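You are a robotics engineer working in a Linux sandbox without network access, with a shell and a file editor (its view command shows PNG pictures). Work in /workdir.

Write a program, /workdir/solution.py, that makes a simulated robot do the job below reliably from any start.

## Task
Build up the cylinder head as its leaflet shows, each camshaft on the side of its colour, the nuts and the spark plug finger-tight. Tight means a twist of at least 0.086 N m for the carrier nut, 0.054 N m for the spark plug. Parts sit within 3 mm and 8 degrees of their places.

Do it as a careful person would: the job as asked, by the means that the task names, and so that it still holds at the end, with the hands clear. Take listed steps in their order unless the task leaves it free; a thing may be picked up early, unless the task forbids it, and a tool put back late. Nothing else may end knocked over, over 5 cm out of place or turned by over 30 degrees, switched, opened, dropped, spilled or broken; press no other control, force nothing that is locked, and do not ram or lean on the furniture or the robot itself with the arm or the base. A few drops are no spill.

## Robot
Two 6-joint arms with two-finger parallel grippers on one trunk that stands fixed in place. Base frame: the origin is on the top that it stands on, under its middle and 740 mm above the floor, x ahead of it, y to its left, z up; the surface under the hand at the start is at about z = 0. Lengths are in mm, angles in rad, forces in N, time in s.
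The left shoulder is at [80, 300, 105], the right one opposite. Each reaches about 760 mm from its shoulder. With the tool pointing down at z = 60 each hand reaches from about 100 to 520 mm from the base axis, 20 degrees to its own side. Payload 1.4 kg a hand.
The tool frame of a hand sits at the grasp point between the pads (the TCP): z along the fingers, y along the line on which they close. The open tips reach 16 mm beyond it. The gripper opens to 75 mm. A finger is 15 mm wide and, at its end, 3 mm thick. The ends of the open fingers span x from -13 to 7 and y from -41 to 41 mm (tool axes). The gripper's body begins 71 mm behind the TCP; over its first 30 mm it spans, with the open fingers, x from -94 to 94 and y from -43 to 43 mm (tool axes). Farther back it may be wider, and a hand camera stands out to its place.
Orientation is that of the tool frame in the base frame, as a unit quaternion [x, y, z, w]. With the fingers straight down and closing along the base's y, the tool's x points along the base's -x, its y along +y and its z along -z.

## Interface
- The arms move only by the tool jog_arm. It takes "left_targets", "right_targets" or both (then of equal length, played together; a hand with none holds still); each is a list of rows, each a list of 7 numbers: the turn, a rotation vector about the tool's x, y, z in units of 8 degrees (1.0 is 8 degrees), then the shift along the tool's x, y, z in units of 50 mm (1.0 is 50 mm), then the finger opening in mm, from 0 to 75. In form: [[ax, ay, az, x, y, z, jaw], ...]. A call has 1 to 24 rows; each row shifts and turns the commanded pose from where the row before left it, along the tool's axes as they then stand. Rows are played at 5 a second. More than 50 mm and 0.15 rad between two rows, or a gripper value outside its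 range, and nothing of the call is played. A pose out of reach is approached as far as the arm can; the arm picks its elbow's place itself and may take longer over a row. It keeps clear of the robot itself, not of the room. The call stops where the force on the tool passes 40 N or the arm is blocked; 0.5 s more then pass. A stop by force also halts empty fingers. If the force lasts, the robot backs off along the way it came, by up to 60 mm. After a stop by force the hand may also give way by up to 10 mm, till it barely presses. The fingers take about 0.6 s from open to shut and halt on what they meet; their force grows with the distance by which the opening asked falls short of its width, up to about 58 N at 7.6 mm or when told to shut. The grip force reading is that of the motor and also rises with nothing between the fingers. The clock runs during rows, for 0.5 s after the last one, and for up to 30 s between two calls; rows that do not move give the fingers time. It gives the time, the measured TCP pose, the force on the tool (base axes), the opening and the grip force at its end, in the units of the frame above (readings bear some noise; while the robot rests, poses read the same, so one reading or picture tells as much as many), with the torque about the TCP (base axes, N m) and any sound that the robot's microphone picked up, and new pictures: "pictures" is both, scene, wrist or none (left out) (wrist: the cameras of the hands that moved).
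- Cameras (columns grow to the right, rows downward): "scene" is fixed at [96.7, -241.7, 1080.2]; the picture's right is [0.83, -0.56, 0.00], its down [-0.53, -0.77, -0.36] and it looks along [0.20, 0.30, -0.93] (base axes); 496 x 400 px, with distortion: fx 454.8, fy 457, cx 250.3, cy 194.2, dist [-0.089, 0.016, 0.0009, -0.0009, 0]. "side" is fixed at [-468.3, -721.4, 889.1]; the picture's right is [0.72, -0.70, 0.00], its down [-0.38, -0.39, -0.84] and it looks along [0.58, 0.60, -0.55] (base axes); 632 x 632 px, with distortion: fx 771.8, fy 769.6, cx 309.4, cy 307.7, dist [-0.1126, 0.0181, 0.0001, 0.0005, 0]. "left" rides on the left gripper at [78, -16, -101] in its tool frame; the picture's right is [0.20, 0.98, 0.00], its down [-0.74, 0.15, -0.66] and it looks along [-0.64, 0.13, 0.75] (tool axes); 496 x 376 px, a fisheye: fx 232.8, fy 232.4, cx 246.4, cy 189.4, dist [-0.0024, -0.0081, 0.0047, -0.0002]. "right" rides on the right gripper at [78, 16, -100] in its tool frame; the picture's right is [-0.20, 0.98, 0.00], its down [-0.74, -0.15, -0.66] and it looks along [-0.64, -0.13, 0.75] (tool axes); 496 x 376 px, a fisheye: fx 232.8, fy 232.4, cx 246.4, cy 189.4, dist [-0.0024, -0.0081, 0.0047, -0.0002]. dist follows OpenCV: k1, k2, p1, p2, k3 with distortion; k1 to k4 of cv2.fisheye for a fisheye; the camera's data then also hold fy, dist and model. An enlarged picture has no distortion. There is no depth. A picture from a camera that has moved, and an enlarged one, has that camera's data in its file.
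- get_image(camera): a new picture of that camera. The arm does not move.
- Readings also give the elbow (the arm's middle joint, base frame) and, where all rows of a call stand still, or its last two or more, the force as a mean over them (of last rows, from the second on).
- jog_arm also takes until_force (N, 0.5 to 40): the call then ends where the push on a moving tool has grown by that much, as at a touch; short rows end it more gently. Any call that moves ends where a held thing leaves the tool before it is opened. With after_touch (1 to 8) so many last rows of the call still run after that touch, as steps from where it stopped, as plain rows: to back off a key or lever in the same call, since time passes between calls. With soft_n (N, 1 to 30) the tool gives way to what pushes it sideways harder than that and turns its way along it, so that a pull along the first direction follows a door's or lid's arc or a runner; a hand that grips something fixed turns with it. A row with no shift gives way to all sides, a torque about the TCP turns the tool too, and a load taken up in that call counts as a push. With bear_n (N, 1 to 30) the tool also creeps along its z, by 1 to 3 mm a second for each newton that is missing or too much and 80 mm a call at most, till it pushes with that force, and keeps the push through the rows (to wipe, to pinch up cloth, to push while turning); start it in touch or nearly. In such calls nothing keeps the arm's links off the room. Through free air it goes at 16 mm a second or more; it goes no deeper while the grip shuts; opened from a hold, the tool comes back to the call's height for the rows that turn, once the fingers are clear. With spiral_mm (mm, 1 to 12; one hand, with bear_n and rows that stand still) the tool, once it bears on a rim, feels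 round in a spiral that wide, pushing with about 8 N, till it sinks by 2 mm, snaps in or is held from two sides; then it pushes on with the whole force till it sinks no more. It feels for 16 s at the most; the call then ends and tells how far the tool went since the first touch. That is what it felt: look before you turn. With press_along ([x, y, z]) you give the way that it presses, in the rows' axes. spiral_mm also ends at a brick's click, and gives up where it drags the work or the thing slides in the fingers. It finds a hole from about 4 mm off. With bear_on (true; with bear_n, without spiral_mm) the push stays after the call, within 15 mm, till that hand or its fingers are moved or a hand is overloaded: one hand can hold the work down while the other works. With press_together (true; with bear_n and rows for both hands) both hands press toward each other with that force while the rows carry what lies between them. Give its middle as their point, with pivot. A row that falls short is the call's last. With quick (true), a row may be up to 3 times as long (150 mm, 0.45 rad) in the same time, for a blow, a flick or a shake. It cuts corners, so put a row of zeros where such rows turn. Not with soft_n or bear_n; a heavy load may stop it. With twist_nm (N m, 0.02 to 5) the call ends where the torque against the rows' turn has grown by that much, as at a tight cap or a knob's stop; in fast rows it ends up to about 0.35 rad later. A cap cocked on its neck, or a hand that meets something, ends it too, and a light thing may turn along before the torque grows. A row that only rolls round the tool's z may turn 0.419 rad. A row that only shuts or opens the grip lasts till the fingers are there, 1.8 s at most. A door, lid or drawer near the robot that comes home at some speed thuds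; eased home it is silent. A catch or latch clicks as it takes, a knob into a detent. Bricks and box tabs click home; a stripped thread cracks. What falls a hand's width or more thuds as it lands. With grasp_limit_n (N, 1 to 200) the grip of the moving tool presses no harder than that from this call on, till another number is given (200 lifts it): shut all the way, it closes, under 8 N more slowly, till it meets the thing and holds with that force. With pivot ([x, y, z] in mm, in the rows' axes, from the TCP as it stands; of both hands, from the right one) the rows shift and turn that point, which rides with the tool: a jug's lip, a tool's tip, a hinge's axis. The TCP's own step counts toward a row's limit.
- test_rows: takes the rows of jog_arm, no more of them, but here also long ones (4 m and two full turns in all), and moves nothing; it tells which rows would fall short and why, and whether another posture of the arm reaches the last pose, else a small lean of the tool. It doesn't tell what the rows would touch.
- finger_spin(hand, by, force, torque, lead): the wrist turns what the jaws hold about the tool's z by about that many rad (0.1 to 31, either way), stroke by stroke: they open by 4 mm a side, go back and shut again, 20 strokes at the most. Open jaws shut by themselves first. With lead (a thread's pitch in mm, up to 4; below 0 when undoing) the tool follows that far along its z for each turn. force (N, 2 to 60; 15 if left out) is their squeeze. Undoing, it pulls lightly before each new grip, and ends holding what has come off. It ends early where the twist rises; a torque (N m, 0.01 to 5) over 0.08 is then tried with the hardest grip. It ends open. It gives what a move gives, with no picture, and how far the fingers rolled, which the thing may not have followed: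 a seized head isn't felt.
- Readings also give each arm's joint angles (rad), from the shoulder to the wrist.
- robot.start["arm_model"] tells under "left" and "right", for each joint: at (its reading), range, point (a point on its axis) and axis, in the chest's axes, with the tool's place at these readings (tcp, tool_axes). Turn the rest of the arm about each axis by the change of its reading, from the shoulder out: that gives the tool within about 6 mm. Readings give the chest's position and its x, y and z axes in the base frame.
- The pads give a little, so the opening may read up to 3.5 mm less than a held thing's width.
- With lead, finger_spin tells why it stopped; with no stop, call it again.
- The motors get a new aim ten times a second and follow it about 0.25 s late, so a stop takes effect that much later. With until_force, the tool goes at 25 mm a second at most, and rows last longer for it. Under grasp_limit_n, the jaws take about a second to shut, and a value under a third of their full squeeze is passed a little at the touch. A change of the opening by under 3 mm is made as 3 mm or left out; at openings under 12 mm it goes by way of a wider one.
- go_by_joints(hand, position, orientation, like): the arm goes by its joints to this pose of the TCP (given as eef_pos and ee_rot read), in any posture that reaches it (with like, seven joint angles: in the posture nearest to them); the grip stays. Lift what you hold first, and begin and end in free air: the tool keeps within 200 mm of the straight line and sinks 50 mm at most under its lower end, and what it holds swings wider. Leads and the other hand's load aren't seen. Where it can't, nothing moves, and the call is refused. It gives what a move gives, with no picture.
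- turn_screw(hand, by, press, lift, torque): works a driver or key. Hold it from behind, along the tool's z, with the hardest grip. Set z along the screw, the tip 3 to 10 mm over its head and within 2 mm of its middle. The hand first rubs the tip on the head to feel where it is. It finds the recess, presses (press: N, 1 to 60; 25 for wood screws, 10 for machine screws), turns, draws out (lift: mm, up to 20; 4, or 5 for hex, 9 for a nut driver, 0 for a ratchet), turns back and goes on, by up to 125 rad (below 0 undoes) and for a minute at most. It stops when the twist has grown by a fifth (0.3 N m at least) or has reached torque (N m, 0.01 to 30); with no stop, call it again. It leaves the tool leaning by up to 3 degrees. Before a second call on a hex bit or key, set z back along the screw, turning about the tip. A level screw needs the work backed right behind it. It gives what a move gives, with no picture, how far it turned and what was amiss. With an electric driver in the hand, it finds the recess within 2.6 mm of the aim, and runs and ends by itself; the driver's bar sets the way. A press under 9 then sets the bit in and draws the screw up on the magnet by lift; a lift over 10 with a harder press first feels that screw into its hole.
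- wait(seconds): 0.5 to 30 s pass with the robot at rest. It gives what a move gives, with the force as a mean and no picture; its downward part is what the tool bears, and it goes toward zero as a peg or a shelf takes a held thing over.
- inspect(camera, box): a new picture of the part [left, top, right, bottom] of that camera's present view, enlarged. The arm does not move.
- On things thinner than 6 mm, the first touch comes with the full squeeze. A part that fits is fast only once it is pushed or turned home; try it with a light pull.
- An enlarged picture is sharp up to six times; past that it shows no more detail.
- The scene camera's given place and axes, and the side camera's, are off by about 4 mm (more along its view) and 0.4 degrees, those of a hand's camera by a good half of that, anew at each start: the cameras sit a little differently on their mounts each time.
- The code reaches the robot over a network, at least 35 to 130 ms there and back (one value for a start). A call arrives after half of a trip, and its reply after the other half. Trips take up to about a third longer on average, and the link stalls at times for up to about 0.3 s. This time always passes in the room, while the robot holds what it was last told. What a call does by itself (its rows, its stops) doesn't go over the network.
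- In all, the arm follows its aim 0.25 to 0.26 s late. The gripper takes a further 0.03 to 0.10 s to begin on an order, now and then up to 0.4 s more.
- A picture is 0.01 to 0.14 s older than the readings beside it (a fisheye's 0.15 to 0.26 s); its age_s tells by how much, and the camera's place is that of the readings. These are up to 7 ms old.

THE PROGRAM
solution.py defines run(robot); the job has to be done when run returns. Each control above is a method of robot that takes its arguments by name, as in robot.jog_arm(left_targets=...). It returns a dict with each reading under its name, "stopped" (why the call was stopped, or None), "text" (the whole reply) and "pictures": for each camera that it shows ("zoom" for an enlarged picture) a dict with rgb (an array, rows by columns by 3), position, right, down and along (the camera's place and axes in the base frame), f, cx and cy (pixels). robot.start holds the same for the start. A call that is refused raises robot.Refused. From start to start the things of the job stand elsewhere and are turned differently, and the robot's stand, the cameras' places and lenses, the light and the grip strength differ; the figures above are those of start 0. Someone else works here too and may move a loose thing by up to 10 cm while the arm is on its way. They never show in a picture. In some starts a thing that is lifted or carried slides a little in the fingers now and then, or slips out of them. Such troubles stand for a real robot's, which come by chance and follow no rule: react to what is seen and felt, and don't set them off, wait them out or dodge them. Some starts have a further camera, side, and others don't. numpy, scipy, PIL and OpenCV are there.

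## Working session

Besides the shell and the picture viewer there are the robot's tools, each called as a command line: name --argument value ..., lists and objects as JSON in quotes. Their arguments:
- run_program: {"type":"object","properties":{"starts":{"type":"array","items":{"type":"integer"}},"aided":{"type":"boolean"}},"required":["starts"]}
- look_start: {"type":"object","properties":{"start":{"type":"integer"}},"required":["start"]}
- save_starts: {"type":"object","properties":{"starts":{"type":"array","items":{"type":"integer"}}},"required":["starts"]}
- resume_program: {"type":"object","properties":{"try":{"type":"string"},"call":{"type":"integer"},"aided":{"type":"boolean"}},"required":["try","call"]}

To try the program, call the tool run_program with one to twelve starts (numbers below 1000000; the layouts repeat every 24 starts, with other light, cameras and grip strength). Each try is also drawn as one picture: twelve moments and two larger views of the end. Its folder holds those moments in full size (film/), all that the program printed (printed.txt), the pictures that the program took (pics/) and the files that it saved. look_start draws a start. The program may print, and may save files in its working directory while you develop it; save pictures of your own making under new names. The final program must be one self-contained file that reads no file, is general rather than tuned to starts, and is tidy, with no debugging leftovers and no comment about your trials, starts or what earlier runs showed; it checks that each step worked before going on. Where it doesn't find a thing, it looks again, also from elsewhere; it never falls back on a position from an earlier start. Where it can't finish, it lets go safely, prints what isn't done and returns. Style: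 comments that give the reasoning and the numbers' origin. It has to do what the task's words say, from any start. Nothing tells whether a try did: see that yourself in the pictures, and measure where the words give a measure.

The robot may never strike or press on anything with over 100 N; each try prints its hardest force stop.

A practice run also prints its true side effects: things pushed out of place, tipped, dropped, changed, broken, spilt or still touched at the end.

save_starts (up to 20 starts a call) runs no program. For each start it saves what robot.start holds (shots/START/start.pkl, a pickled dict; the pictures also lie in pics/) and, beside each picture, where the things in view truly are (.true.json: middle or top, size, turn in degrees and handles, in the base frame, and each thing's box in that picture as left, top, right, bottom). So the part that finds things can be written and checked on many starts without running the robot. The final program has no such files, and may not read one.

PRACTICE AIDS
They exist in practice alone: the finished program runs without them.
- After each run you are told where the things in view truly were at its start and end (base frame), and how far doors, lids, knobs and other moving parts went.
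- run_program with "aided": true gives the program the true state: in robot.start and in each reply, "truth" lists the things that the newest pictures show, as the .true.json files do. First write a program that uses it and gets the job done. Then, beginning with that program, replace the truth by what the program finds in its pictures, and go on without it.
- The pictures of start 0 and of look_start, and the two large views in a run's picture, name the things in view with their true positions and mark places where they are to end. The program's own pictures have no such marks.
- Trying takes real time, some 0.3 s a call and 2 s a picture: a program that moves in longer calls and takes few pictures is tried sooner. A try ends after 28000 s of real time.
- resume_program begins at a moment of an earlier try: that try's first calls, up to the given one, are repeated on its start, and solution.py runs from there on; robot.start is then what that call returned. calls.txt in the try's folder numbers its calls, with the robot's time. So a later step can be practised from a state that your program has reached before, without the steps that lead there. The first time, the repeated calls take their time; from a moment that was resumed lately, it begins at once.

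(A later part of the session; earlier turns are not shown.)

```bash
cd /workdir; cat src/65_world.py src/70_plan.py src/75_closeup.py
```

```text
class World:
    """What is known of the bench: the head, and the parts, loose or seated."""

    def __init__(self, bench, arms):
        self.bench, self.head, self.parts = bench, bench.head, []
        self.trunk = Shape(8.0)                   # the arms' feet, and the mast, which leans back
        self.trunk.prism(np.eye(4), 56, 0, 60)
        self.trunk.prism(rot_y(-11 * DEG), 40, 0, 500)
        for arm in arms:
            self.trunk.prism(shift(*arm.base[:2]), 44, 0, 150)
        # Places where a part may lie, and how likely each is to hold one that has not been seen.
        places = grid(np.arange(-300, 321, 20), np.arange(-360, 321, 20), PLATE_TOP + 1).reshape(-1, 3)
        places = apply(self.head, places[HEAD.distance(places) > 0.5])
        self.places = places[bench.free(places, -8) & (self.trunk.distance(places) > 5) & (places[:, 0] > 20)]
        self.chances = np.ones(len(self.places))
        self.failures = []                        # poses of a tool at which a step went wrong

    def space(self, without=None):
        things = [Thing(HEAD, self.head), Thing(self.trunk, np.eye(4))] + [p for p in self.parts if p is not without]
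        return Space(things, self.bench.blocks)

    def screens(self, without=None, head=True):
        fixed = self.bench.fittings + [(self.trunk, np.eye(4))] + [(HEAD, self.head)] * head
        return fixed + [(p.shape, p.pose) for p in self.parts if p is not without]

    def loose(self, kind, colour=None):
        return [p for p in self.parts if p.kind is kind and colour in (None, p.colour) and not p.seated]

    def lacks(self, kind, colour=None):
        known = [p.colour for p in self.parts if p.kind is kind]
        return len(known) < kind.count and not (kind is CAMSHAFT and colour in known)

    def on_head(self, point):
        x, y, z = apply(inv(self.head), point)
        return max(abs(x), abs(y)) < PLATE_HALF and z > DECK_TOP

    def lose(self, part, point):
        """Strike off a part that is not where it was thought. Pushed or dropped, it has seldom gone far."""
        # The plug is only found by its stand, which may have been moved with it.
        self.parts = [p for p in self.parts if p is not part and not (part.kind is PLUG and p.kind is STAND)]
        self.chances = 0.05 + np.exp(-0.5 * (norm(self.places[:, :2] - point[:2]) / 90) ** 2)

    def fits_in(self, part):
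        """Whether a part that was just seen stands clear of all that is known, and so is not one of them."""
        return all(other.shape.distance(apply(inv(other.pose), part.middle[None]))[0] > 3
                   and (other.kind is not part.kind or norm(other.middle - part.middle) > 14) for other in self.parts)

    def guesses(self, masked, kind):
        if kind is PLUG:
            # From above it is just some rings; but it can only stand in one of the stand's bosses.
            return [stand.pose @ shift(x, 0, 11) for stand in self.loose(STAND) for x in (-38, 0, 38)]
        return likely_poses(masked[int(kind.long)], kind, kind.rests[:1])

    def survey(self, views):
        """Add the missing parts that some views show. Large things come first, for they hide small ones."""
        own = [view.screens for view in views]
        masked = {}
        for view, screens in zip(views, own):
            view.screens = screens + self.screens()
            masked[view] = [view.masked(shrink, lambda points: self.bench.free(points, -30)) for shrink in (1, 2)]
            self.chances[view.inside(view.project(self.places), 20) & view.unhidden(self.places)] *= 0.15
        for kind in filter(self.lacks, KINDS):
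            found = []
            for view, screens in zip(views, own):
                view.screens = screens + self.screens()
                found += sweep(view, kind, self.guesses(masked[view], kind), self.bench)
            for part in sorted(found, key=lambda p: -p.support):
                if self.lacks(kind, part.colour) and self.fits_in(part):
                    self.parts.append(part)
                    log(" found", kind.name, part.colour or "", part.middle.round(), part.support, part.share)  # DEV
                elif self.fits_in(part): log(" spare", kind.name, part.colour or "", part.middle.round(), part.support, part.share)  # DEV
            self.rest_camshafts()

    def rest_camshafts(self):
        """From afar a camshaft's height hardly shows; one that seems to lie in the rest's V-blocks does."""
        for part, rack, slot in itertools.product(self.loose(CAMSHAFT), self.loose(RACK), RACK_SLOTS):
            T = rack.pose @ slot
            if not part.tries and norm((T - part.pose)[:2, 3]) < 25 and T[:3, 1] @ part.pose[:3, 1] > 0.97:
                part.pose = T

    def discount(self, places):
        """Places that were tried for count for less, even if they were not seen, so that the search moves on."""
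        self.chances[norm(self.places[:, None] - places).min(axis=1) < 1] *= 0.6

    def likeliest(self):
        """The places round the one where a missing part most likely lies, and their chances."""
        near = norm(self.places[:, None] - self.places) < 95
        chosen = near[np.argmax(near @ self.chances)]
        return self.places[chosen], self.chances[chosen]


# ---------------------------------------------------------------------------
# Planning: which hand takes a part, how, and where it puts it. A part that no
# one grasp brings to its seat is set down on the way and taken afresh.
# ---------------------------------------------------------------------------
HOVER = 25.0                                      # how far the hand stays back for its first look
RELAY_COST = 7.0                                  # a plain move from table to seat costs about 4
# Strokes of the wrist on a thread, in steps of SPINS, and what each costs. A nut's flats come
# round every 60 degrees; for the first stroke alone, less will do.
STROKES = {8: 0.0, 4: 3.0}
FIRST_STROKES = {8: 0.0, 4: 1.5, 2: 4.0, 0: 8.0}


def overhead(kind, place, T):
    """How far the tool has to rise from a grasp for its tips to be well over the part."""
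    return min(apply(place, kind.shape.corners)[:, 2].max() - apply(T, TIPS)[2] + 7, 34.0)


def over(arm, kind, place, T, back=0.0, spare=0.0):
    """The tool's pose just over a part that it is to take at T; drawn back, that for the first look."""
    return raised(arm, T, overhead(kind, place, T), back, spare)


class Station:
    """One way for a hand to be at a site: its grasp, the part's pose, and the jaws' opening."""

    def __init__(self, cost, site, arm, grasp, place, opening, stroke=0.0):
        self.cost, self.site, self.arm, self.grasp = cost, site, arm, grasp
        self.place, self.opening, self.stroke = place, opening, stroke
        self.vetted = False

    def allowed(self):
        """Whether the robot lets the hand be here, and 5 mm nearer to itself; asked only close to it."""
        arm, T = self.arm, self.place @ self.grasp.pose
        away = min(T[:2, 3], T[:2, 3] - arm.base[:2], key=norm)
        if norm(away) > 260:
            return True
        gate = leant(arm, tool_down(arm.around(arm.azimuth(T[:3, 3]), 260, 120), arm.azimuth(T[:3, 3])))
        high = leant(arm, shift(z=overhead(self.site.kind, self.place, T)) @ T @ shift(z=-HOVER))
        low, nearer = (arm.joints_for(P, 0.02) for P in (T, shift(*(-5 * unit(away))) @ T))
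        if any(q is None for q in (gate, high, low, nearer)):
            return False
        return arm.allowed([*np.linspace(arm.q, gate, 9)[1:], *np.linspace(gate, high, 7)[1:], low, nearer])


class Site:
    """Where a part is taken or put, as the (cost, pose) pairs that it may have there."""

    def __init__(self, world, part, places, taking, rise=20.0, strokes=None):
        self.kind, self.places, self.taking, self.rise, self.strokes = part.kind, places, taking, rise, strokes
        self.space = world.space(part).near(places[0][1][:3, 3])
        self.screens = world.screens(part)
        self.head = apply(world.head, HEAD_MIDDLE) if world.on_head(places[0][1][:3, 3]) else None
        self.failures = [F for F in world.failures if norm((F - places[0][1])[:3, 3]) < 90]
        self.rack = None                          # what the part is laid in, if not the head
        self._stations = {}

    def rate(self, arm, grasp, place):
        """The cost and the jaws' opening for one pose of the part; the cost is infinite if it can't be."""
        T = place @ grasp.pose
        if T[2, 2] > -0.5:
            return np.inf, 0
        # The head guides a part for some way; elsewhere the hand may soon begin to lean.
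        joints = [arm.joints_for(P) for P in (T, shift(z=self.rise if self.head is not None else 10) @ T)]
        if any(q is None for q in joints):
            return np.inf, 0
        poses = [T] + [over(arm, self.kind, place, T, back) for back in (0, HOVER) * self.taking]
        if any(P is None for P in poses):
            return np.inf, 0
        best = np.inf, 0
        # Reaching down over a part, the fingers want 6 mm a side; at a pinch, or to let go, 3.5 do.
        for slack, cost in ((6.0, 0.0), (3.5, 2.0)) if self.taking and not self.strokes else ((3.5, 0.0),):
            solids = hand_solids(arm, grasp.width + 2 * slack)
            room = min(min(self.space.clearance(solids, P), lowest(solids[-3:], P) - 3) for P in poses[::2])
            if room > 0.8 and lowest(solids, T) > 1.5:
                best = min(best, (cost + 5 / room, grasp.width + 2 * slack))
            if best[0] < 2:
                break
        if best[0] == np.inf:
            return best
        spare = np.minimum(joints - JOINT_LOW, JOINT_HIGH - joints).min()
        # Far out, each joint's error counts for more.
        cost = best[0] + 0.12 / spare + 0.15 * abs(joints[0][5]) + 3 * (1 + T[2, 2]) + (arm.reach(T[:3, 3]) / 450) ** 4
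        cost += 4 * angle_between(T[:3, 2], poses[-1][:3, 2])
        # What has failed is not tried in just the same way again.
        cost += sum(1.5 * math.exp(-(norm(step[3:]) / (25 * DEG)) ** 2 - (norm(step[:3]) / 20) ** 2)
                    for step in (to_step(inv(F) @ T) for F in self.failures))
        if self.head is not None:                 # the camera sees little of what is behind it
            cost += max(apply(inv(T), self.head)[0], 0) / 25
        if self.taking:
            marks = apply(place, self.kind.shape.corners[::len(self.kind.shape.corners) // 11 + 1])
            cost += 5 * (1 - unhidden(self.screens, (poses[2] @ arm.mount)[:3, 3], marks, -1.0).mean())
        return cost, best[1]

    def stations(self, arm, grasp):
        """All ways to be here with a grasp, the best first."""
        if (arm, grasp) not in self._stations:
            rated = [self.rate(arm, grasp, place) for _, place in self.places]
            found = []
            for k, (extra, place) in enumerate(self.places):
                # On a thread the places are the SPINS, and a stroke runs clockwise through them.
                for steps, more in (self.strokes or {0: 0.0}).items():
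                    cost = extra + more + np.mean([rated[k - n][0] for n in range(steps + 1)])
                    if cost < np.inf:
                        found.append(Station(cost, self, arm, grasp, place, rated[k][1], steps * 15 * DEG))
            self._stations[arm, grasp] = sorted(found, key=lambda s: s.cost)
        return self._stations[arm, grasp]

    def cost(self, arm, grasp):
        stations = self.stations(arm, grasp)
        return stations[0].cost if stations else np.inf


def cheapest(choices):
    """The least total of some (other costs, site, arm, grasp), and that choice; rates no more than it must."""
    best = np.inf, None
    for choice in sorted(choices, key=lambda c: c[0]):
        other, site, arm, grasp = choice
        if other >= best[0]:
            break
        if other + site.cost(arm, grasp) < best[0]:
            best = other + site.cost(arm, grasp), choice
    return best


def best_station(choices):
    """The best station of some choices that the robot allows; None if there is none."""
    while (best := cheapest(choices))[1]:
        total, (_, site, arm, grasp) = best
        station = site.stations(arm, grasp)[0]
        if station.vetted or station.allowed():
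            station.vetted, station.total = True, total
            return station
        site.stations(arm, grasp).pop(0)
    return None


class Plan:
    """The ways to bring a part to a seat."""

    def __init__(self, world, arms, part, seat):
        self.world, self.arms, self.part, self.kind = world, arms, part, part.kind
        self.seat = seat
        # The hand's way ends where the thread begins; a plain part falls the last 1.5 mm by itself.
        self.end = self.kind.thread[0] if self.kind.thread else 1.5
        self.goal = Site(world, part, [(cost, seat @ shift(z=self.end) @ turn) for cost, turn in self.kind.seatings],
                         False, self.kind.entry + 6 - self.end, self.kind.thread and FIRST_STROKES)
        self._relays = {}

    @staticmethod
    def arm_cost(arm):
        """The left arm has the head before it; the right one has to be brought out, and calibrated once."""
        return 0.0 if arm.name == "left" else 1.5 if arm.calibrated else 3.0

    @cached_property
    def last_grasps(self):
        """The (cost, arm, grasp) with which the part can be put into its seat."""
        grasps = [(grasp.cost + self.arm_cost(arm) + self.goal.cost(arm, grasp), arm, grasp)
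                  for arm in self.arms for grasp in self.kind.grasps]
        return [choice for choice in grasps if choice[0] < np.inf]

    def relay(self, places, extra=0.0, otherwise=np.inf, rack=None):
        """A site to set the part down at, and the cost from there on."""
        places = [(0.0, T) for T in places]
        again = Site(self.world, self.part, places, True)
        onward = cheapest([(cost, again, arm, grasp) for cost, arm, grasp in self.last_grasps])[0]
        site = Site(self.world, self.part, places, False)
        site.rack = rack
        return RELAY_COST + extra + min(onward, otherwise), site

    @cached_property
    def rack_relays(self):
        """A camshaft does not roll away in its rest, and there the hand has room to tilt and turn it upright.

        One that is still rolled too far for the last grasp is set down there again.
        """
        space, relays = self.world.space(self.part), []
        for rack in self.world.loose(RACK) * (self.kind is CAMSHAFT):
            for slot in RACK_SLOTS:
                if space.clearance(self.kind.shape.solids, shift(z=8) @ rack.pose @ slot) > 2:
                    relays += [self.relay([rack.pose @ slot @ rot_y(k * 12 * DEG)], 0.0, 15 + 1.5 * abs(k), rack)
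                               for k in range(-11, 12)]
        return relays

    def table_relays(self, first):
        """Free spots on the table that both the first arm and the left one reach well."""
        kind, world, left = self.kind, self.world, self.arms[0]
        rest = kind.rests[0][0]
        if kind is CAMSHAFT:                      # on the table it keeps the roll that it has, at best
            rest = rest @ rot_y(camshaft_roll(self.part.pose))
            rest = shift(z=-apply(rest, kind.shape.corners)[:, 2].min()) @ rest
        space, spots, relays = world.space(self.part), [], []
        for spot in sorted(world.places[world.bench.free(world.places, 45)] * (1, 1, 0),
                           key=lambda p: (first.reach(p) - 290) ** 2 + (left.reach(p) - 290) ** 2):
            if (len(spots) < 5 and all(norm(spot - other) > 55 for other in spots) and norm(spot) > 190
                    and min(arm.reach(spot) for arm in self.arms) > 190
                    and norm(space.cloud[:, :2] - spot[:2]).min() > 42):
                spots.append(spot)
        for spot, spin in itertools.product(spots, SPINS[::2] if kind.long else SPINS[:1]):
            T = shift(*spot) @ spin @ rest
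            if space.clearance(kind.shape.solids, T) > 14 and world.bench.free(apply(T, kind.shape.corners)).all():
                places = [T @ turn for turn in (kind.turns if kind.long else SPINS)]
                relays.append(self.relay(places, 25.0, 40.0 if first is not left else np.inf) if kind is CAMSHAFT
                              else self.relay(places))
        return relays

    def onward(self, arm, grasp):
        """The choices of where to set the part down on the way."""
        if arm not in self._relays:               # the plug does not stand by itself
            self._relays[arm] = [] if self.kind is PLUG else self.rack_relays + self.table_relays(arm)
        return [(cost, site, arm, grasp) for cost, site in self._relays[arm] if cost < np.inf]

    def delivery(self, arm, grasp, direct=True):
        """Where to put the part once it is held."""
        station = best_station([(0.0, self.goal, arm, grasp)]) if direct else None
        if station is None or station.cost > RELAY_COST + 5:
            station = best_station(self.onward(arm, grasp) + [(0.0 if direct else 100.0, self.goal, arm, grasp)])
        if station is None:
            raise Trouble(f"there is nowhere to put the {self.kind.name} as it is held")
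        return station

    def taking(self):
        """How to take the part from where it lies."""
        kind, part = self.kind, self.part
        rise = kind.entry + 5 if self.world.on_head(part.middle) else 20.0
        site = Site(self.world, part, [(0.0, part.pose @ turn) for turn in kind.turns], True, rise)
        takes = [(grasp.cost + self.arm_cost(arm), arm, grasp) for arm in self.arms for grasp in kind.grasps
                 if site.stations(arm, grasp)]
        choices = [(cost + self.goal.cost(arm, grasp), site, arm, grasp) for cost, arm, grasp in takes]
        station = best_station(choices)
        if station is None or station.total > RELAY_COST + 8:
            choices += [(cost + cheapest(self.onward(arm, grasp))[0], site, arm, grasp) for cost, arm, grasp in takes]
            station = best_station(choices)
        if station is None:
            raise Trouble(f"no hand can take the {kind.name} where it lies")
        return station

    def screwing(self):
        """How to hold the part, which is on its thread, to turn it home."""
        site = Site(self.world, self.part, [(0.0, self.seat @ spin) for spin in SPINS], True, 20.0, STROKES)
        station = best_station([(grasp.cost + self.arm_cost(arm), site, arm, grasp)
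                                for arm in self.arms for grasp in self.kind.grasps])
        if station is None:
            raise Trouble(f"no hand can turn the {self.kind.name}")
        return station


# ---------------------------------------------------------------------------
# Close looks at one part.
# ---------------------------------------------------------------------------
def camshaft_roll(T):
    """How far a camshaft's noses are rolled away from straight up."""
    return math.atan2(-T[2, 0], T[2, 2])


def best_of(view, shape, poses, covariance, reaches, count):
    """Of a row of poses, fit those that a view bears out better than their neighbours; the best (support, pose)."""
    scores = np.array([view.support(shape, T, 0.55)[0] for T in poses])
    tops = np.flatnonzero((scores >= np.roll(scores, 1)) & (scores >= np.roll(scores, -1)))
    fits = [fit([view], shape, poses[k], covariance(poses[k]), reaches)[0] for k in tops[np.argsort(-scores[tops])[:count]]]
    log("   best", [(round(camshaft_roll(P) / DEG), round(view.support(shape, P)[0], 2)) for P in fits]) if count > 4 else 0  # DEV
    return max(((view.support(shape, T)[0], T) for T in fits), key=lambda f: f[0])


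def locate(view, kind, T, reach, height, tilt):
    """A part within reach of where it is thought to lie, turned any way: its support and pose.

    height and tilt are how far these may be off.
    """
    # A round part shows no turn; a nut's is sought in steps, a long part's is known to a few degrees.
    turn = 0.2 if kind is NUT else 0.05 if kind.long else 1e-3

    def covariance(P):
        roll = np.diag([0, 0, 0, 0, 0.2 ** 2 * (kind is CAMSHAFT), 0])
        return lying_doubt(P, kind, 4, height, tilt, turn) + roll

    centre = shift(*apply(T, kind.middle))
    guesses = [centre @ rot_z(a * DEG) @ inv(centre) @ T for a in ((0, -3, 3) if kind.long and reach > 6 else (0,))]
    if kind is NUT:
        guesses = [T @ rot_z(a * DEG) for a in range(-24, 25, 12)]
    if kind is CAMSHAFT:
        if reach > 6 and apply(T, kind.middle)[2] < 29:       # its plain end may lie on something
            sprocket = shift(*apply(T, (0, 73, 0))) @ turn_onto(EX, unit(np.cross(T[:3, 1], EZ)))
            guesses += [sprocket @ rot_x(-4.5 * DEG) @ inv(sprocket) @ P for P in guesses]
        axis = search(view, CAMSHAFT_ANY_ROLL, guesses, reach, covariance, kind.middle)[0][1]
        return best_of(view, kind.shape, [axis @ rot_y(a * DEG) for a in range(0, 360, 2)], covariance,
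                       (1.5, 1, 0.6, 0.4, 0.3), 10)
    return search(view, kind.shape, guesses, reach, covariance, kind.middle)[0][:2]


def locate_held(arm):
    """The held part's support, its pose in the tool frame, and the support of the pose that it had.

    Between flat pads it can only slide along them and tip about the line on which they close.
    A picture hardly tells how far off it is, so a slide straight down is believed most readily.
    """
    kind, tool = arm.part.kind, arm.pose
    expected, across = tool @ arm.hold, tool[:3, 1]
    view = arm.look(apply(expected, kind.middle), kind.radius + 10)
    view.screens = view.screens[:1]
    down = unit(across * across[2] - EZ)
    pads = pose(np.c_[np.cross(across, down), across, down], apply(tool, (0, 0, 10)))
    own = np.diag([0, 0, 0, 0, 0.01 * (kind is CAMSHAFT), 0.01 * (kind is NUT)])
    # A lobe's nose may be on either side of the middle, and a long part shows its slant well.
    aside, slant = (1.0, 0.02) if kind.long else (0.3, 0.005)

    def covariance(sideways, tip):
        return lambda T: doubt(T, [sideways, aside, 3, slant, tip, slant], pads) + own

    slid = [shift(*down * length) @ expected for length in np.arange(-5, 10, 0.5)]
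    support, T = best_of(view, kind.shape, slid, covariance(0.6, 0.015), (1.5, 1.0)[:2 * kind.long] + (0.8, 0.6, 0.4, 0.3), 4)
    tipped = [pads @ rot_y(a * DEG) @ inv(pads) @ expected for a in (0, -5, 5)]
    other = search(view, kind.shape, tipped, 9, covariance(2, 0.06), kind.middle, False, 6)[0]
    log("   loose", support, other[0], to_step(inv(T) @ other[1]) * [1, 1, 1, 57, 57, 57])  # DEV
    if other[0] > support + 0.08:
        support, T = other[:2]
    show(view, [(kind.shape, T)], f"held {support:.2f}", kind.name, expected, tool)  # DEV
    return support, inv(tool) @ T, view.support(kind.shape, expected)[0]


def offset(part, seat):
    """A part's shift from a seat, in the seat's axes, and its angle to it."""
    rel = inv(seat) @ part.pose
    if part.kind.long:
        return rel[:3, 3], min(norm(to_step(rel @ turn)[3:]) for turn in part.kind.turns)
    return rel[:3, 3], angle_between(rel[:3, 2], EZ)
```

```bash
cd /workdir; sed -n 1,290p src/80_job.py
```

```text
# ---------------------------------------------------------------------------
# The job.
# ---------------------------------------------------------------------------
# The leaflet's steps in their order: kind, colour, and the seat in the head's frame.
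STEPS = ([(TAPPET, None, shift(a * VALVE_X, b * VALVE_Y, 62.0)) for a in (1, -1) for b in SIGNS]
         + [(PLUG, None, shift(z=62.2))]
         + [(DOWEL, None, shift(0, b * WALL_Y, 87.0)) for b in SIGNS]
         + [(CAMSHAFT, "blue", shift(VALVE_X, 0, WALL_TOP)), (CAMSHAFT, "red", shift(-VALVE_X, 0, WALL_TOP))]
         + [(CARRIER, None, shift(0, b * WALL_Y, WALL_TOP)) for b in SIGNS]
         + [(NUT, None, shift(a * STUD_X, b * WALL_Y, 116.0)) for a, b in ((1, -1), (-1, 1), (1, 1), (-1, -1))])
TUCKED = np.array([0, -0.2, 1.3, 1.45, 0, 0])     # the hand is 300 mm up, over everything on the bench
PARKED = np.array([2.1, 0.2, 1.2, 1.3, 0, 0])     # the left arm, behind the bench and out of the cameras' way
# A thread counts as tight once it takes this much more twist (N m) than it did running free: over
# both 0.086 and 0.054, and under the 0.2 at which the fingers slip on the plug's insulator.
TIGHT_TWIST = 0.12
FREE_TWIST = 0.08                                 # what the wrist's own friction reads as
TRIES = 30


class Job:
    def __init__(self, robot):
        self.robot = robot
        self.arms = [Arm(robot, name) for name in ("left", "right")]
        self.arm = None                           # the one that is out; the other one is parked
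        self.eye, self.world = None, None
        self.done, self.attempt = [], None        # the steps, and the tool's pose for the move in hand

    # -- getting about -----------------------------------------------------------------------
    def swing(self, arm, outward):
        """Between the parking place and the tucked pose, high over the bench."""
        side = np.array([1 if arm.name == "left" else -1, 1, 1, 1, 1, 1])
        aside = side * np.r_[1.7, TUCKED[1:]]
        marks = [aside, TUCKED] if outward else [np.r_[arm.q[0], TUCKED[1:]], aside, side * PARKED]
        arm.follow(joint_lines(arm, [arm.q] + marks, 38.0))

    def park(self):
        arm = self.arm
        if arm:
            arm.bias = np.eye(4)
            arm.follow(route(arm, np.r_[arm.q[0], TUCKED[1:]], self.world.space()))
            self.swing(arm, False)
            self.arm = None

    def use(self, arm):
        if arm is not self.arm:
            self.park()
            self.arm = arm
            self.swing(arm, True)
        if not arm.calibrated:
            self.calibrate()

    def go(self, T):
        arm = self.arm
        arm.bias = np.eye(4)
        q = leant(arm, T)
        if q is None:
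            raise Trouble(f"the {arm.name} arm does not reach so far")
        arm.follow(route(arm, q, self.world.space()))

    def rise(self, by, learn=0):
        """Up and away, as far as the arm can."""
        arm = self.arm
        if abs(apply(arm.pose, TIPS)[2] + by / 2 - arm.base[2]) < 30 and (arm.part or abs(arm.pose[2, 1]) < 0.07):
            return arm.heave(by)
        for height in np.arange(by, 0, -4.0):
            goal = raised(arm, arm.pose, height, empty=not arm.part)
            if goal is not None and arm.line(goal):
                return arm.move(goal, 8.0, learn)

    # -- getting to know the place -----------------------------------------------------------
    def begin(self):
        for arm in self.arms:
            # A hand may start right beside the head, so it first goes straight up.
            start = arm.pose
            arm.follow([q for z in range(15, 130, 15) if (q := lifted(arm, start, z)) is not None] or [arm.q])
            arm.anchor()
            self.swing(arm, False)
        fixed = [FixedCamera(self.robot, name) for name in ("scene", "side") if name in self.robot.start["pictures"]]
        for eye in fixed + self.arms + fixed:
            if eye in self.arms:
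                self.swing(eye, True)
            head = spot_head(eye)
            if eye in self.arms:
                self.swing(eye, False)
            if head is not None:
                break
        else:
            raise Impasse("no camera shows the cylinder head")
        self.eye = eye if eye in fixed else fixed[0]
        self.world = World(Bench(head, spot_leaflet(self.eye, head)), self.arms)
        self.overview()
        # The bare head shows its edges best, so the right arm is calibrated now if it may be wanted.
        if self.arms[1].reach(head[:3, 3]) < 600:
            with suppress(Trouble):
                self.use(self.arms[1])
        self.use(self.arms[0])
        self.find(lambda: not any(map(self.world.lacks, KINDS)), 12)

    def calibrate(self):
        """Look at the head from poses that differ in the wrist's roll and pitch, and in the arm's reach."""
        arm, world, head = self.arm, self.world, self.world.head
        azimuth, reach = arm.azimuth(head[:3, 3]), arm.reach(head[:3, 3])
        sightings, mounted = [], False
        for other in self.arms:                   # the fixed camera's error is the same for both
            if other.calibrated:
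                arm.foot = arm.base + (other.foot - other.base) * (1, 1, 0)
        # Two spare poses stand in for views that fail.
        for roll, lean, back, z in ((0, 0.15, 60, 168), (1.2, 0.15, 0, 168), (-1.0, 0.15, 50, 168), (0, 0.6, 130, 135),
                                    (0, -0.1, -10, 200), (0.5, 0.3, 90, 180), (-0.5, 0.3, 90, 180)):
            if len(sightings) == 5:
                break
            try:
                self.go(tool_down(arm.around(azimuth, np.clip(reach - back, 190, 450), z), azimuth + roll, lean))
                mounted = mounted or find_mount(arm)
                view = arm.look(apply(head, HEAD_MIDDLE), 105)
            except Trouble as e:
                log(" cal failed", str(e))  # DEV
                continue
            view.screens += world.screens(head=False)
            tool, rough = arm.pose, len(sightings) < 2
            guesses = [tool @ shift(z=z) @ rot_z(a * DEG) @ inv(tool) @ head
                       for a in range(-9, 10, 3) for z in (-8, 0, 8)] if rough else [head]
            spread = [8, 8, 8, 0.05, 0.05, 0.05] if rough else [3, 3, 3, 0.015, 0.015, 0.015]
            support, seen, _ = search(view, HEAD, guesses, 25 if rough else 8, lambda T: doubt(T, spread),
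                                      HEAD_MIDDLE, False, 6)[0]
            show(view, [(HEAD, seen)], f"cal {support:.2f}")  # DEV
            log(" cal", arm.name, mounted, support, to_step(inv(head) @ seen) * [1, 1, 1, 57, 57, 57])  # DEV
            if support > 0.7:
                sightings.append((arm.sagged(arm.q), inv(tool) @ seen))
                solve_offsets(arm, sightings, head)
        if len(sightings) < 3:
            raise Trouble(f"the {arm.name} hand's camera does not make out the head")
        arm.calibrated = True
        log(" offsets", arm.offsets * 1e3, "foot", arm.foot - arm.base)  # DEV

    def overview(self):
        """Survey the bench with the fixed camera, the arms out of its way."""
        self.park()
        views = [self.eye.look(middle, 150) for middle in tiles(self.eye, self.world.places[::2], 150)]
        for view in filter(None, views):
            view.screens = [arm.limbs() for arm in self.arms]
        self.world.survey(list(filter(None, views)))

    def vantages(self, places, chances):
        """Poses from which a hand's camera sees some places, as (worth, arm, joints), the best first."""
        found, space, screens = [], self.world.space(), self.world.screens()
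        for arm, out, aside, roll in itertools.product(self.arms, (230, 320, 410, 500), (-0.3, 0, 0.3),
                                                       (0, -0.8, 0.8, -1.5, 1.5)):
            azimuth = arm.azimuth(places.mean(axis=0)) + aside
            q = leant(arm, tool_down(arm.around(azimuth, out, 160), azimuth + roll, 0.1))
            if q is None or abs(out - arm.reach(places.mean(axis=0))) > 300:
                continue
            T = arm.pose_at(q)
            camera = T @ arm.mount
            seen = in_sight(self.robot, arm.name, camera, places, 25)
            if seen.any() and space.clearance(hand_solids(arm, 75), T) > 18:
                seen &= unhidden(screens + [(hand_shape(round(arm.gap)), T)], camera[:3, 3], places, 6.0)
                worth = chances[seen] @ np.minimum(300 / norm(places[seen] - camera[:3, 3]), 1)
                found.append((worth * (1 - 0.03 * abs(roll)) * (1 if arm is self.arms[0] else 0.5), arm, q))
        return sorted(found, key=lambda f: -f[0])

    def find(self, found, looks):
        """Look about until something is found: where it most likely is, and each time from elsewhere."""
        used = []
        for count in range(looks):
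            if found():
                break
            if count % 12 == 6 and self.done:
                self.overview()
                continue
            places, chances = self.world.likeliest()
            for _, arm, q in [v for v in self.vantages(places, chances)
                              if all(np.abs(v[2] - other).max() > 0.2 for other in used)][:3]:
                used.append(q)
                try:
                    self.use(arm)
                    self.go(arm.pose_at(q))
                    view = arm.look(places.mean(axis=0), 115)
                except Trouble:
                    continue
                log(" look", arm.name, places.mean(axis=0).round(), chances.sum())  # DEV
                self.world.survey([view])
                show(view, [(p.kind.outline, p.pose) for p in self.world.parts], "find")  # DEV
                break
            self.world.discount(places)
        return found()

    # -- close looks -------------------------------------------------------------------------
    def register(self, point=None, radius=105):
        """Look at the head, and take it that the hand is off by as much as the head seems to be.

        Without a point it looks at all of the head that is in view, and allows for a larger error.
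        """
        arm, head, wide = self.arm, self.world.head, point is None
        if wide:
            points = apply(head, HEAD.points)
            points = points[in_sight(self.robot, arm.name, arm.camera, points, 20)]
            if len(points) < 50:
                raise Trouble("the head is not in view")
            point = points.mean(axis=0)
        view = arm.look(point, radius)
        view.screens += self.world.screens(head=False)
        if wide:
            support, seen, _ = search(view, HEAD, [head], 6, lambda T: doubt(T, [3, 3, 3, 0.01, 0.01, 0.01], shift(*point)),
                                      apply(inv(head), point), False, 2)[0]
        else:
            seen, _ = fit([view], HEAD, head, doubt(head, [1, 1, 1, 0.003, 0.003, 0.003], arm.pose),
                          (1.5, 1.0, 0.6, 0.4, 0.3))
            support = view.support(HEAD, seen)[0]
        show(view, [(HEAD, seen)], f"head {support:.2f}")  # DEV
        log("   head", support, view.support(HEAD, seen)[1], apply(head @ inv(seen), point) - point)  # DEV
        if support > 0.55:
            arm.bias = head @ inv(seen) @ arm.bias
        elif wide:
            raise Trouble("the head is not made out")
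        else:
            self.register()

    def examine(self, part, reach, seat=None):
        """Measure where a part is. Tells whether it was made out."""
        arm, kind, before = self.arm, part.kind, part.pose
        view = arm.look(part.middle, kind.radius + reach + 5)
        view.screens += self.world.screens(part)
        on_head = self.world.on_head(part.middle)
        tilt = 0.05 if kind is CAMSHAFT or on_head and kind is not NUT else 0.005
        support, seen = locate(view, kind, before, reach, 5.0 if kind is CAMSHAFT and reach > 6 else 2.0, tilt)
        show(view, [(kind.shape, seen), (kind.shape, before)][:1], f"part {support:.2f}", kind.name, before)  # DEV
        log("   part", support, apply(seen, kind.middle) - part.middle, to_step(inv(before) @ seen)[3:] / DEG, true(kind, seen))  # DEV
        if support < kind.least:
            return False
        part.pose = seen
        if kind is CAMSHAFT:
            return True
        if seat is not None:
            # A picture hardly tells how far off a part is, but it is on the seat's axis.
            eye = view.camera[:3, 3]
            ray = part.middle - eye
            slide = ray * (ray[:2] @ (seat[:2, 3] - eye[:2]) / (ray[:2] @ ray[:2]) - 1)
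            if norm(slide) < 7:
                part.pose = shift(*slide) @ part.pose
        elif not on_head:
            # It stands at a known height; what seems otherwise is the arm's error.
            fix = shift(z=apply(before, kind.middle)[2] - part.middle[2])
            arm.bias, part.pose = fix @ arm.bias, fix @ part.pose
        return True

    def miss(self, part):
        self.world.lose(part, part.middle)
        raise Trouble(f"the {part.kind.name} is not where it was")

    def pinpoint(self, part, reach):
        """Measure a part that is to be handled. One that is not there is struck off."""
        if not self.examine(part, reach):
            self.miss(part)

    def confirm(self, part, seat):
        """Measure how a part lies on the head; if that is unclear from here, from two other sides."""
        arm = self.arm
        for turn in (None, 0.9, -0.9):
            with suppress(Trouble):
                if turn:
                    self.go(tool_down((*part.middle[:2], 172), arm.azimuth(part.middle) + turn, 0.15))
                    self.register()
                self.register(part.middle, 75)
                if self.examine(part, 5, seat):
                    log("  confirm", part.kind.name, offset(part, seat)[0], offset(part, seat)[1] / DEG)  # DEV
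                    return
        self.miss(part)

    def check_hold(self, fresh=False):
        """Make sure that the part is in the fingers, and measure how; it may have slid."""
        arm = self.arm
        if arm.gap >= 4:
            support, hold, as_was = locate_held(arm)
            log("   held", support, as_was, arm.gap, to_step(shift(z=-10) @ hold @ inv(arm.hold) @ shift(z=10)) * [1, 1, 1, 57, 57, 57], true(arm.part.kind, arm.pose @ hold))  # DEV
            # The first measure, against the plain table, is the better one unless it clearly fails.
            if support > arm.part.kind.least and (fresh or support > as_was + 0.1):
                arm.hold = hold
        if arm.gap < 4:
            raise Trouble(f"the {arm.part.kind.name} has slipped out")

    # -- handling ----------------------------------------------------------------------------
    def approach(self, part, grasp, within):
        """Bring the open fingers to just over a part."""
        arm = self.arm
        above = over(arm, part.kind, part.pose, part.pose @ grasp.pose, spare=8 * DEG)
        if above is None:
            raise Trouble(f"the {part.kind.name} is just out of reach")
```

```bash
cd /workdir; sed -n 291,600p src/80_job.py; cat w/dev.py
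```

```text
        if norm(arm.error(above, TIPS)[:3]) > 10:
            arm.move(above)
        arm.settle(above, TIPS, within, 4.0, 1.5 * DEG, 2.5 * DEG)

    def fetch(self, part, seat):
        """Take a part, unless a close look first shows that it has to be planned again."""
        station = Plan(self.world, self.arms, part, seat).taking()
        arm, kind, grasp = station.arm, part.kind, station.grasp
        log(" fetch", kind.name, part.middle.round(), arm.name, "grasp", kind.grasps.index(grasp), station.cost, station.total)  # DEV
        if not arm.calibrated:
            return self.use(arm)
        self.use(arm)
        part.pose, arm.jaw = station.place, station.opening
        self.attempt = T = part.pose @ grasp.pose
        self.go(over(arm, kind, part.pose, T, HOVER))
        if self.world.on_head(part.middle):
            self.register()
        self.pinpoint(part, 14)
        change = to_step(inv(T) @ part.pose @ grasp.pose)
        if norm(change[:3]) > 7 or norm(change[3:]) > 6 * DEG:
            return
        self.approach(part, grasp, 1.5)
        self.pinpoint(part, 4)
        self.approach(part, grasp, 1.2)
        T = part.pose @ grasp.pose
        arm.move(shift(z=1) @ T, 6.0, 0)
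        # Friction alone leaves the hand up to 6 mm high.
        if arm.error(T, TIPS)[2] > -9:
            arm.settle(T, TIPS, 1.2, 0.9, 1.5 * DEG, 2.5 * DEG, 7)
        if arm.error(T, TIPS)[2] < -3:
            raise Trouble(f"the fingers landed on something by the {kind.name}")
        arm.grip(0)
        log("   grasp", arm.error(T, TIPS)[:3], "gap", arm.gap, arm.reply[arm.name + "_grip_force"])  # DEV
        if not -3.6 < arm.gap - grasp.width < 2.5:             # the pads give by up to 3.5 mm
            arm.release(station.opening)
            raise Trouble(f"the fingers did not close on the {kind.name} as planned")
        # The jaws have centred the part and squared it to themselves.
        arm.load(part, from_step(to_step(inv(arm.pose) @ T) * (1, 0, 1, 0, 1, 0)) @ inv(grasp.pose))
        part.misses = 0
        self.world.parts.remove(part)
        # What the arm falls short by as it lifts is the part's weight.
        self.rise(station.site.rise + 8 * (kind is CAMSHAFT), 0.9 if kind.long else 0)
        log("   load", (arm.centre - arm.unloaded[0]) * 1e3)  # DEV
        self.check_hold(fresh=True)

    def aim(self, place):
        """Bring the held part to a pose just over the head, by what the camera sees of the head."""
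        arm, kind = self.arm, self.arm.part.kind
        self.register()
        self.check_hold()
        goal, point = place @ inv(arm.hold), arm.hold[:3, 3]
        turn = 0.35 * DEG if kind.long else 2 * DEG             # 0.4 mm at a carrier's stud holes
        arm.move(shift(z=2) @ goal, 6.0)
        for _ in range(4):
            arm.settle(goal, point, 0.35, 1.2, 1.0 * DEG, turn, 10)
            self.register(place[:3, 3] - 8 * EZ, max(62, kind.radius + 10))
            error = arm.error(goal, point)
            log("   aim", error[:3], error[3:] / DEG)  # DEV
            if norm(error[:2]) < 0.5 and abs(error[5]) < 1.3 * turn:
                break

    def lower(self, place, start, enough):
        """Let the held part down from start mm over a pose. Tells whether it came to within enough of it."""
        arm = self.arm
        goal, point = place @ inv(arm.hold), arm.hold[:3, 3]
        for z in np.arange(start - 3.5, -20, -3.5):
            arm.move(shift(z=z) @ goal, 6.0, 0)
            height = -arm.error(goal, point)[2]
            log("    z", z, -arm.error(goal, point)[:3], arm.reply[arm.name + "_ft_force"], true(arm.part.kind, arm.pose @ arm.hold))  # DEV
            # The arm gives 2 mm to the newton: 3 mm is a touch, 11 mm a push that a chamfer turns aside.
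            if height - z > (3.0 if height < enough else 11.0):
                break
        return height < enough

    def let_go(self, opening):
        arm, part = self.arm, self.arm.part
        part.pose = arm.pose @ arm.hold
        log("   unload", (arm.centre - arm.unloaded[0]) * 1e3, (arm.width - arm.unloaded[1]) * 1e3)  # DEV
        arm.unload()
        self.world.parts.append(part)
        arm.release(opening)
        before = apply(arm.pose, TIPS)  # DEV
        self.rise(overhead(part.kind, part.pose, arm.pose) + 3)
        log("   risen", apply(arm.pose, TIPS) - before)  # DEV

    def set_down(self, station):
        """Lay the held part on the table or in the camshafts' rest."""
        arm, part, place, rack = self.arm, self.arm.part, station.place, station.site.rack
        self.go(shift(z=32 if rack else 20) @ place @ inv(arm.hold))
        if rack:
            place = inv(rack.pose) @ place
            self.examine(rack, 14)                # if the shaft hides it, it is taken to be where it was
            place = rack.pose @ place
        self.check_hold()
        above = shift(z=16 if rack else 8) @ place @ inv(arm.hold)
        arm.move(above, 6.0)
        arm.settle(above, arm.hold[:3, 3], 1.2, 3.0, 1.5 * DEG, 1.5 * DEG)
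        self.lower(place, 16.0 if rack else 8.0, 4.0)
        self.let_go(station.opening)
        part.pose = place
        if arm is not self.arms[0]:               # it would be in the left arm's way
            self.park()

    def deliver(self, seat):
        """Put the held part into its seat or, failing that, down where it can be taken better."""
        arm, part, kind = self.arm, self.arm.part, self.arm.part.kind
        part.pose = arm.pose @ arm.hold if kind is not CAMSHAFT else part.pose
        plan = Plan(self.world, self.arms, part, seat)
        station = plan.delivery(arm, Grasp(inv(arm.hold), arm.gap + 1.5), direct=part.misses < 5)
        log(" deliver", "seat" if station.site is plan.goal else station.place[:3, 3].round(), station.cost, station.stroke / DEG, camshaft_roll(station.place) / DEG)  # DEV
        self.attempt = station.place @ inv(arm.hold)
        if station.site is not plan.goal:
            return self.set_down(station)
        place = shift(z=-plan.end * (not kind.thread)) @ station.place
        start = kind.entry + 2.5 - (place[2, 3] - seat[2, 3])
        if norm((arm.pose @ arm.hold)[:3, 3] - place[:3, 3]) > start + 20:
            self.go(shift(z=start + 20) @ place @ inv(arm.hold))
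        # The picture is least sure along its line of sight, so later tries are spread that way.
        along = unit((place[:3, 3] - arm.camera[:3, 3]) * (1, 1, 0))
        place = shift(*along * (0, 0, 0.7, -0.7, 0, 1.3, -1.3)[part.misses % 7]) @ place
        self.aim(shift(z=start) @ place)
        arm.heave(start - 7 - (arm.pose @ arm.hold - place)[2, 3])
        log("    dip", start - 7, (arm.pose @ arm.hold - place)[:3, 3], true(kind, arm.pose @ arm.hold))  # DEV
        if not self.lower(place, start - 7, kind.drop):
            self.check_hold()                     # if it has slid just now, it only seems too high
        if (arm.pose @ arm.hold - place)[2, 3] > kind.drop:
            arm.move(shift(z=start + 8) @ place @ inv(arm.hold), 6.0, 0)
            raise Trouble(f"the {kind.name} did not go in")
        if kind is CAMSHAFT:
            arm.move(shift(*seat[:3, :3] @ (-2.0, 0, -0.7)) @ arm.pose, 6.0, 0)
            log("    z side", -arm.error(place @ inv(arm.hold), arm.hold[:3, 3])[:3], true(kind, arm.pose @ arm.hold))  # DEV
        if station.stroke:
            # The thread only catches under a light push, and has to before the part is let go.
            self.turn(place, arm.hold, (-3.0, 0), (-3.4, station.stroke))
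        self.let_go(station.opening)
        self.confirm(part, seat)

    def turn(self, place, hold, start, end, jaw=None):
        """Turn the hand about a part's axis, between two (height, clockwise angle) pairs."""
        arm = self.arm
        marks = np.linspace(start, end, int(abs(end[1] - start[1]) / (7.9 * DEG)) + 2)[1:]
        path = [arm.joints_for(place @ shift(z=z) @ rot_z(-angle) @ inv(hold), 0.01) for z, angle in marks]
        if any(q is None for q in path):
            raise Trouble("the wrist cannot make the stroke")
        arm.follow(path, 0.4 * (arm.gap > 17 and jaw is None), jaw)

    def tighten(self, part, seat):
        """Screw a part home stroke by stroke, till it is down and resists."""
        station = Plan(self.world, self.arms, part, seat).screwing()
        arm, kind, place, stroke = station.arm, part.kind, station.place, station.stroke
        log(" tighten", arm.name, "grasp", kind.grasps.index(station.grasp), station.cost, stroke / DEG)  # DEV
        self.use(arm)
        travel, pitch = kind.thread
        hold, lead = inv(station.grasp.pose), pitch * stroke / (2 * np.pi)
        height = offset(part, seat)[0][2]
        arm.jaw = opening = station.opening + 2               # room for a nut's corners
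        T = shift(z=height) @ place @ station.grasp.pose
        self.attempt, part.pose = T, shift(z=height) @ place
        self.go(shift(z=overhead(kind, part.pose, T) + 8) @ T)
        self.register()
        self.approach(part, station.grasp, 1.2)
        arm.move(T, 6.0, 0)
        twists, firm = [FREE_TWIST] * 3, False
        for count in range(int(2 * travel / lead) + 6):
            arm.settle(shift(z=height) @ place @ inv(hold), hold[:3, 3], 1.3, 1.3, 2 * DEG, 4 * DEG, 4)
            if count % 5 == 4:
                part.pose = shift(z=height) @ place
                self.register(part.middle, 75)
                self.examine(part, 5, seat)
                log("  height", offset(part, seat)[0])  # DEV
                height = max(offset(part, seat)[0][2], 0.0)
            press = 3.0 if height > travel - pitch else 0.5
            # Near the end the stroke is made in short steps, to feel the twist rise before the jaws slip.
            marks = np.linspace((height - press, 0), (height - press - lead, stroke),
                                2 if height > lead + 0.7 else round(stroke / (15 * DEG)) + 1)
            for start, end in zip(marks, marks[1:]):
                self.turn(place, hold, start, end, jaw=0 if arm.jaw else None)
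                twists.append(arm.reply[arm.name + "_moment"][2])
                log("    turn", count, height, end[1] / DEG, -arm.error(place @ shift(z=end[0]) @ rot_z(-end[1]) @ inv(hold), hold[:3, 3])[:3], "M", twists[-1], "gap", arm.gap)  # DEV
                # One reading is only good to 0.03 N m, so three are taken together.
                firm = np.mean(twists[-3:]) > min(np.median(twists), 1.5 * FREE_TWIST) + TIGHT_TWIST
                if firm:
                    break
            if arm.gap < 4:
                raise Trouble(f"the fingers lost the {kind.name}")
            height = max(height - lead, 0.0)
            arm.release(opening)
            if firm:
                break
            self.turn(place, hold, (height, end[1]), (height, 0))
        part.pose = shift(z=height) @ place
        self.rise(overhead(kind, part.pose, arm.pose) + 3)
        self.confirm(part, seat)
        part.tight = firm and offset(part, seat)[0][2] < 1.2
        if not part.tight:
            raise Trouble(f"the {kind.name} did not screw home")

    def recover(self):
        """After a step has failed: note what the hand holds, get it into free air and know its command."""
        arm = self.arm
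        if self.attempt is not None:
            self.world.failures.append(self.attempt)
        if arm is None:
            return
        if not arm.sure:
            self.rise(25)
            arm.anchor()
        if arm.part:
            arm.part.misses += 1
        if arm.part and arm.gap < 4:
            self.world.lose(arm.part, arm.pose[:3, 3])
            arm.unload()
        if not arm.part:
            if arm.jaw == 0:
                arm.release(max(arm.gap + 9, 20))
            self.rise(25)

    # -- the steps ---------------------------------------------------------------------------
    def advance(self, kind, colour, seat):
        """Make the next move toward filling a seat. Tells whether it is filled."""
        world = self.world
        if self.arm and self.arm.part:
            return self.deliver(seat)
        if not self.find(lambda: world.loose(kind, colour), 40):
            raise Impasse(f"no {kind.name} is to be found")
        part = min(world.loose(kind, colour),
                   key=lambda p: (not world.on_head(p.middle), p.tries // 3, norm(p.middle - seat[:3, 3])))
        away, angle = offset(part, seat)
        # Of the 3 mm and 8 degrees that the task allows, some is left for the measure's own error.
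        if kind.thread and norm(away[:2]) < 3 and away[2] < kind.thread[0] + 2:
            part.seated = part.tight
            if not part.tight:
                self.tighten(part, seat)
        elif norm(away[:2]) < 2.4 and -3 < away[2] < 1.8 and angle < 5.5 * DEG:
            part.seated = True
        else:
            part.tries += 1
            self.fetch(part, seat)
        if part.seated:
            part.pose = seat @ shift(*away[:2]) if kind.long else seat
        return part.seated

    def install(self, step):
        kind, colour, seat = step
        log("STEP", len(self.done), kind.name)  # DEV
        for _ in range(TRIES):
            try:
                self.attempt = None
                if self.advance(kind, colour, self.world.head @ seat):
                    return self.done.append(step)
            except Trouble as trouble:
                log("TROUBLE", str(trouble))  # DEV
                self.recover()
        raise Impasse(f"the {kind.name} could not be fitted")
"""development wrapper: logging, overlays, snapshots"""
import sys,pickle,time,os,io,re,glob,traceback
sys.path.insert(0,'/workdir/w')
os.environ.setdefault('OMP_NUM_THREADS','1')
import numpy as np,cv2,viz,sol
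cv2.setNumThreads(1)
np.set_printoptions(precision=1,suppress=True,linewidth=200)
class Rec:
    def __init__(s,robot): s.r=robot;s.start=robot.start;s.Refused=robot.Refused;s.n=0;s.clock=0;s.f=open('rec.pkl','wb');s.wait=0;s.truth=None
    def __getattr__(s,name):
        def call(**k):
            s.n+=1;t=time.time()
            try: r=getattr(s.r,name)(**k)
            except s.r.Refused as e: log('REFUSED',name,str(e)[:200]);raise
            s.wait+=time.time()-t;s.clock=r.get('clock',s.clock)
            pickle.dump((s.n,name,k,{a:b for a,b in r.items() if a!='pictures'}),s.f);s.f.flush()
            if r.get('truth'): s.truth=r['truth'];J[0] and note(s.truth)
            if r.get('stopped') : log('STOPPED',r['stopped'])
            if name!='test_rows':
                for l in r['text'].split('\n'):
                    if re.search('sound|hear|thud|click|crack|reach|short',l): log('TEXT',l[:200])
            return r
        return call
R=[None];N=[0];F=[None];T0=time.time()
def fmt(a): return f'{a:.2f}' if isinstance(a,(float,np.floating)) else re.sub(r'\s+',' ',str(a)).replace('[ ','[') if not isinstance(a,str) else a
def log(*a):
    if a[0]=='  paint': return
    if F[0] is None: F[0]=open('log.txt','w')
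    F[0].write(f'{R[0].n if R[0] else 0} '+' '.join(map(fmt,a))+'\n');F[0].flush()
def show(view,items,label='',*more):
    os.makedirs('dbg',exist_ok=True);n=R[0].n
    cv2.imwrite(f'dbg/{n:04d}_{label.split()[0]}.jpg',viz.draw(view,items,1.2,f'{n} {label}'),[1,85])
    pickle.dump((dict(rgb=cv2.imencode('.png',view.rgb)[1],f=view.f,cx=view.centre[0],cy=view.centre[1]),view.camera,[T for _,T in items],label,more,[(shname(sh),T) for sh,T in view.screens if shname(sh)],R[0].truth,J[0].world.head),open(f'dbg/{n:04d}.pkl','wb')) if KEEP and label.split()[0] in KEEP else None
KEEP=()
def shname(sh):
    if sh is sol.HEAD: return 'HEAD'
    for k in sol.KINDS:
        if sh is k.shape: return k.name
    for a in J[0].arms:
        if sh is sol.hand_shape(round(a.gap)): return round(a.gap)
def getview(f):
    pic,cam,Ts,label,more,scr,truth,head=pickle.load(open(f,'rb'));pic['rgb']=cv2.imdecode(pic['rgb'],1)
    K={k.name:k.shape for k in sol.KINDS};K['HEAD']=sol.HEAD
    v=sol.View(pic,cam,[(K[n] if isinstance(n,str) else sol.hand_shape(n),T) for n,T in scr])
    v.T,v.label,v.more,v.truth,v.head,v.file=Ts[0],label,more,truth,head,f
    return v
NAMES={'tappet':('bucket tappet',(0,0,11)),'spark plug':('spark plug',(0,0,36.5)),'dowel':('dowel pin',(0,0,12)),'carrier':('cam carrier',(0,0,9)),'nut':('carrier nut',(0,0,5.5)),'camshaft':('t camshaft',(0,9,0))}
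J=[None]
def true(kind,T):
    """true less believed middle, both relative to the head, and true/believed tilt"""
    t=R[0].truth
    if not t: return ''
    t=t['things'] if isinstance(t,dict) else t
    if kind.name not in NAMES: return ''
    name,mid=NAMES[kind.name];head=J[0].world.head
    real=min([(365,80),(365,130),(365,380)],key=lambda h:sol.norm(h-head[:2,3]))
    if sol.norm(real-head[:2,3])>30: real=head[:2,3]
    p=sol.apply(sol.inv(head)@T,mid);c=[x for x in t if name in x['name']]
    if not c: return 'T?'
    x=min(c,key=lambda x:sol.norm(np.array(x['centre'])-(*real,0)-p));q=np.array(x['centre'])-(*real,0)
    return f"| T {fmt(q)} off {fmt((q-p).round(1))} tilt {x['tilt']}/{np.degrees(np.arccos(min(1,T[2,2]))):.0f}"
sol.true=true
def stuck(arm,goal,space):
    os.makedirs('snap',exist_ok=True);J[0].stuck=(arm,goal,space)
    for a in J[0].arms: a.reply={k:v for k,v in a.reply.items() if k!='pictures'}
    dump(J[0],f'snap/stuck{R[0].n}.pkl');del J[0].stuck
sol.stuck=stuck
sol.log,sol.show=log,show
def table(robot):
    t={'robot':robot}
    for k in sol.KINDS: t[k.name]=k;t[k.name+'.shape']=k.shape
    return t
def dump(job,name):
    ids={id(v):k for k,v in table(job.robot).items()};ids.update({id(s):('step',i) for i,s in enumerate(sol.STEPS)})
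    class P(pickle.Pickler):
        def persistent_id(s,o): return ids.get(id(o))
    with open(name,'wb') as f: P(f).dump((job,job.robot.n))
def load(name,robot):
    t=table(robot)
    class U(pickle.Unpickler):
        def persistent_load(s,k): return sol.STEPS[k[1]] if isinstance(k,tuple) else t[k]
    job,n=U(open(name,'rb')).load()
    if job.world: job.world.__dict__.setdefault('failures',[])
    return job,n
def snap(job):
    os.makedirs('snap',exist_ok=True)
    for a in job.arms: a.reply={k:v for k,v in a.reply.items() if k!='pictures'}
    dump(job,f'snap/{job.robot.n}.pkl');log('SNAP',f'clock {job.robot.clock:.0f} real {time.time()-T0:.0f} cpu {time.process_time():.0f}')
def start(robot,resume=None):
    r=R[0]=Rec(robot)
    if not resume:
        pickle.dump(robot.start,open('start.pkl','wb'));return sol.Job(r)
    run=os.path.dirname(os.path.dirname(resume));r.start=pickle.load(open(run+'/start.pkl','rb'));pickle.dump(r.start,open('start.pkl','wb'))
    job,r.n=load(resume,r);return job
LAST={}
def note(t):
    t=t['things'] if isinstance(t,dict) else t
    for x in t:
        if 't camshaft' in x['name']:
            v=(x['tilt'],)
            if LAST.get(x['name'],(0,))!=v and x['centre'][2]<100 and x['centre'][2]>96 and not any(a.part and a.part.kind is sol.CAMSHAFT for a in J[0].arms): log('    TRUE',x['name'][:4],x['centre'],x['tilt']);LAST[x['name']]=v
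def final(): return str(LAST)
def number(): return int(re.search(r'start(\d+)',os.getcwd())[1])
def main(robot,resume=None,steps=15,only=None):
    job=J[0]=start(robot,resume)
    try:
        if not resume:
            job.begin();snap(job)
            import dettest;log('SURVEY',dettest.compare(job.world,number()))
        for k in only or (): job.install(sol.STEPS[k]);snap(job)
        while len(job.done)<steps and not only:
            job.install(sol.STEPS[len(job.done)]);snap(job)
        if steps==15: job.park()
        msg='END ok'
    except Exception as e: msg='END FAIL '+(str(e) if isinstance(e,(sol.Trouble,sol.Impasse)) else traceback.format_exc()[-700:])
    log('FINAL',final());log(msg);print(msg,len(job.done),f'calls {job.robot.n} real {time.time()-T0:.0f} cpu {time.process_time():.0f}')
```

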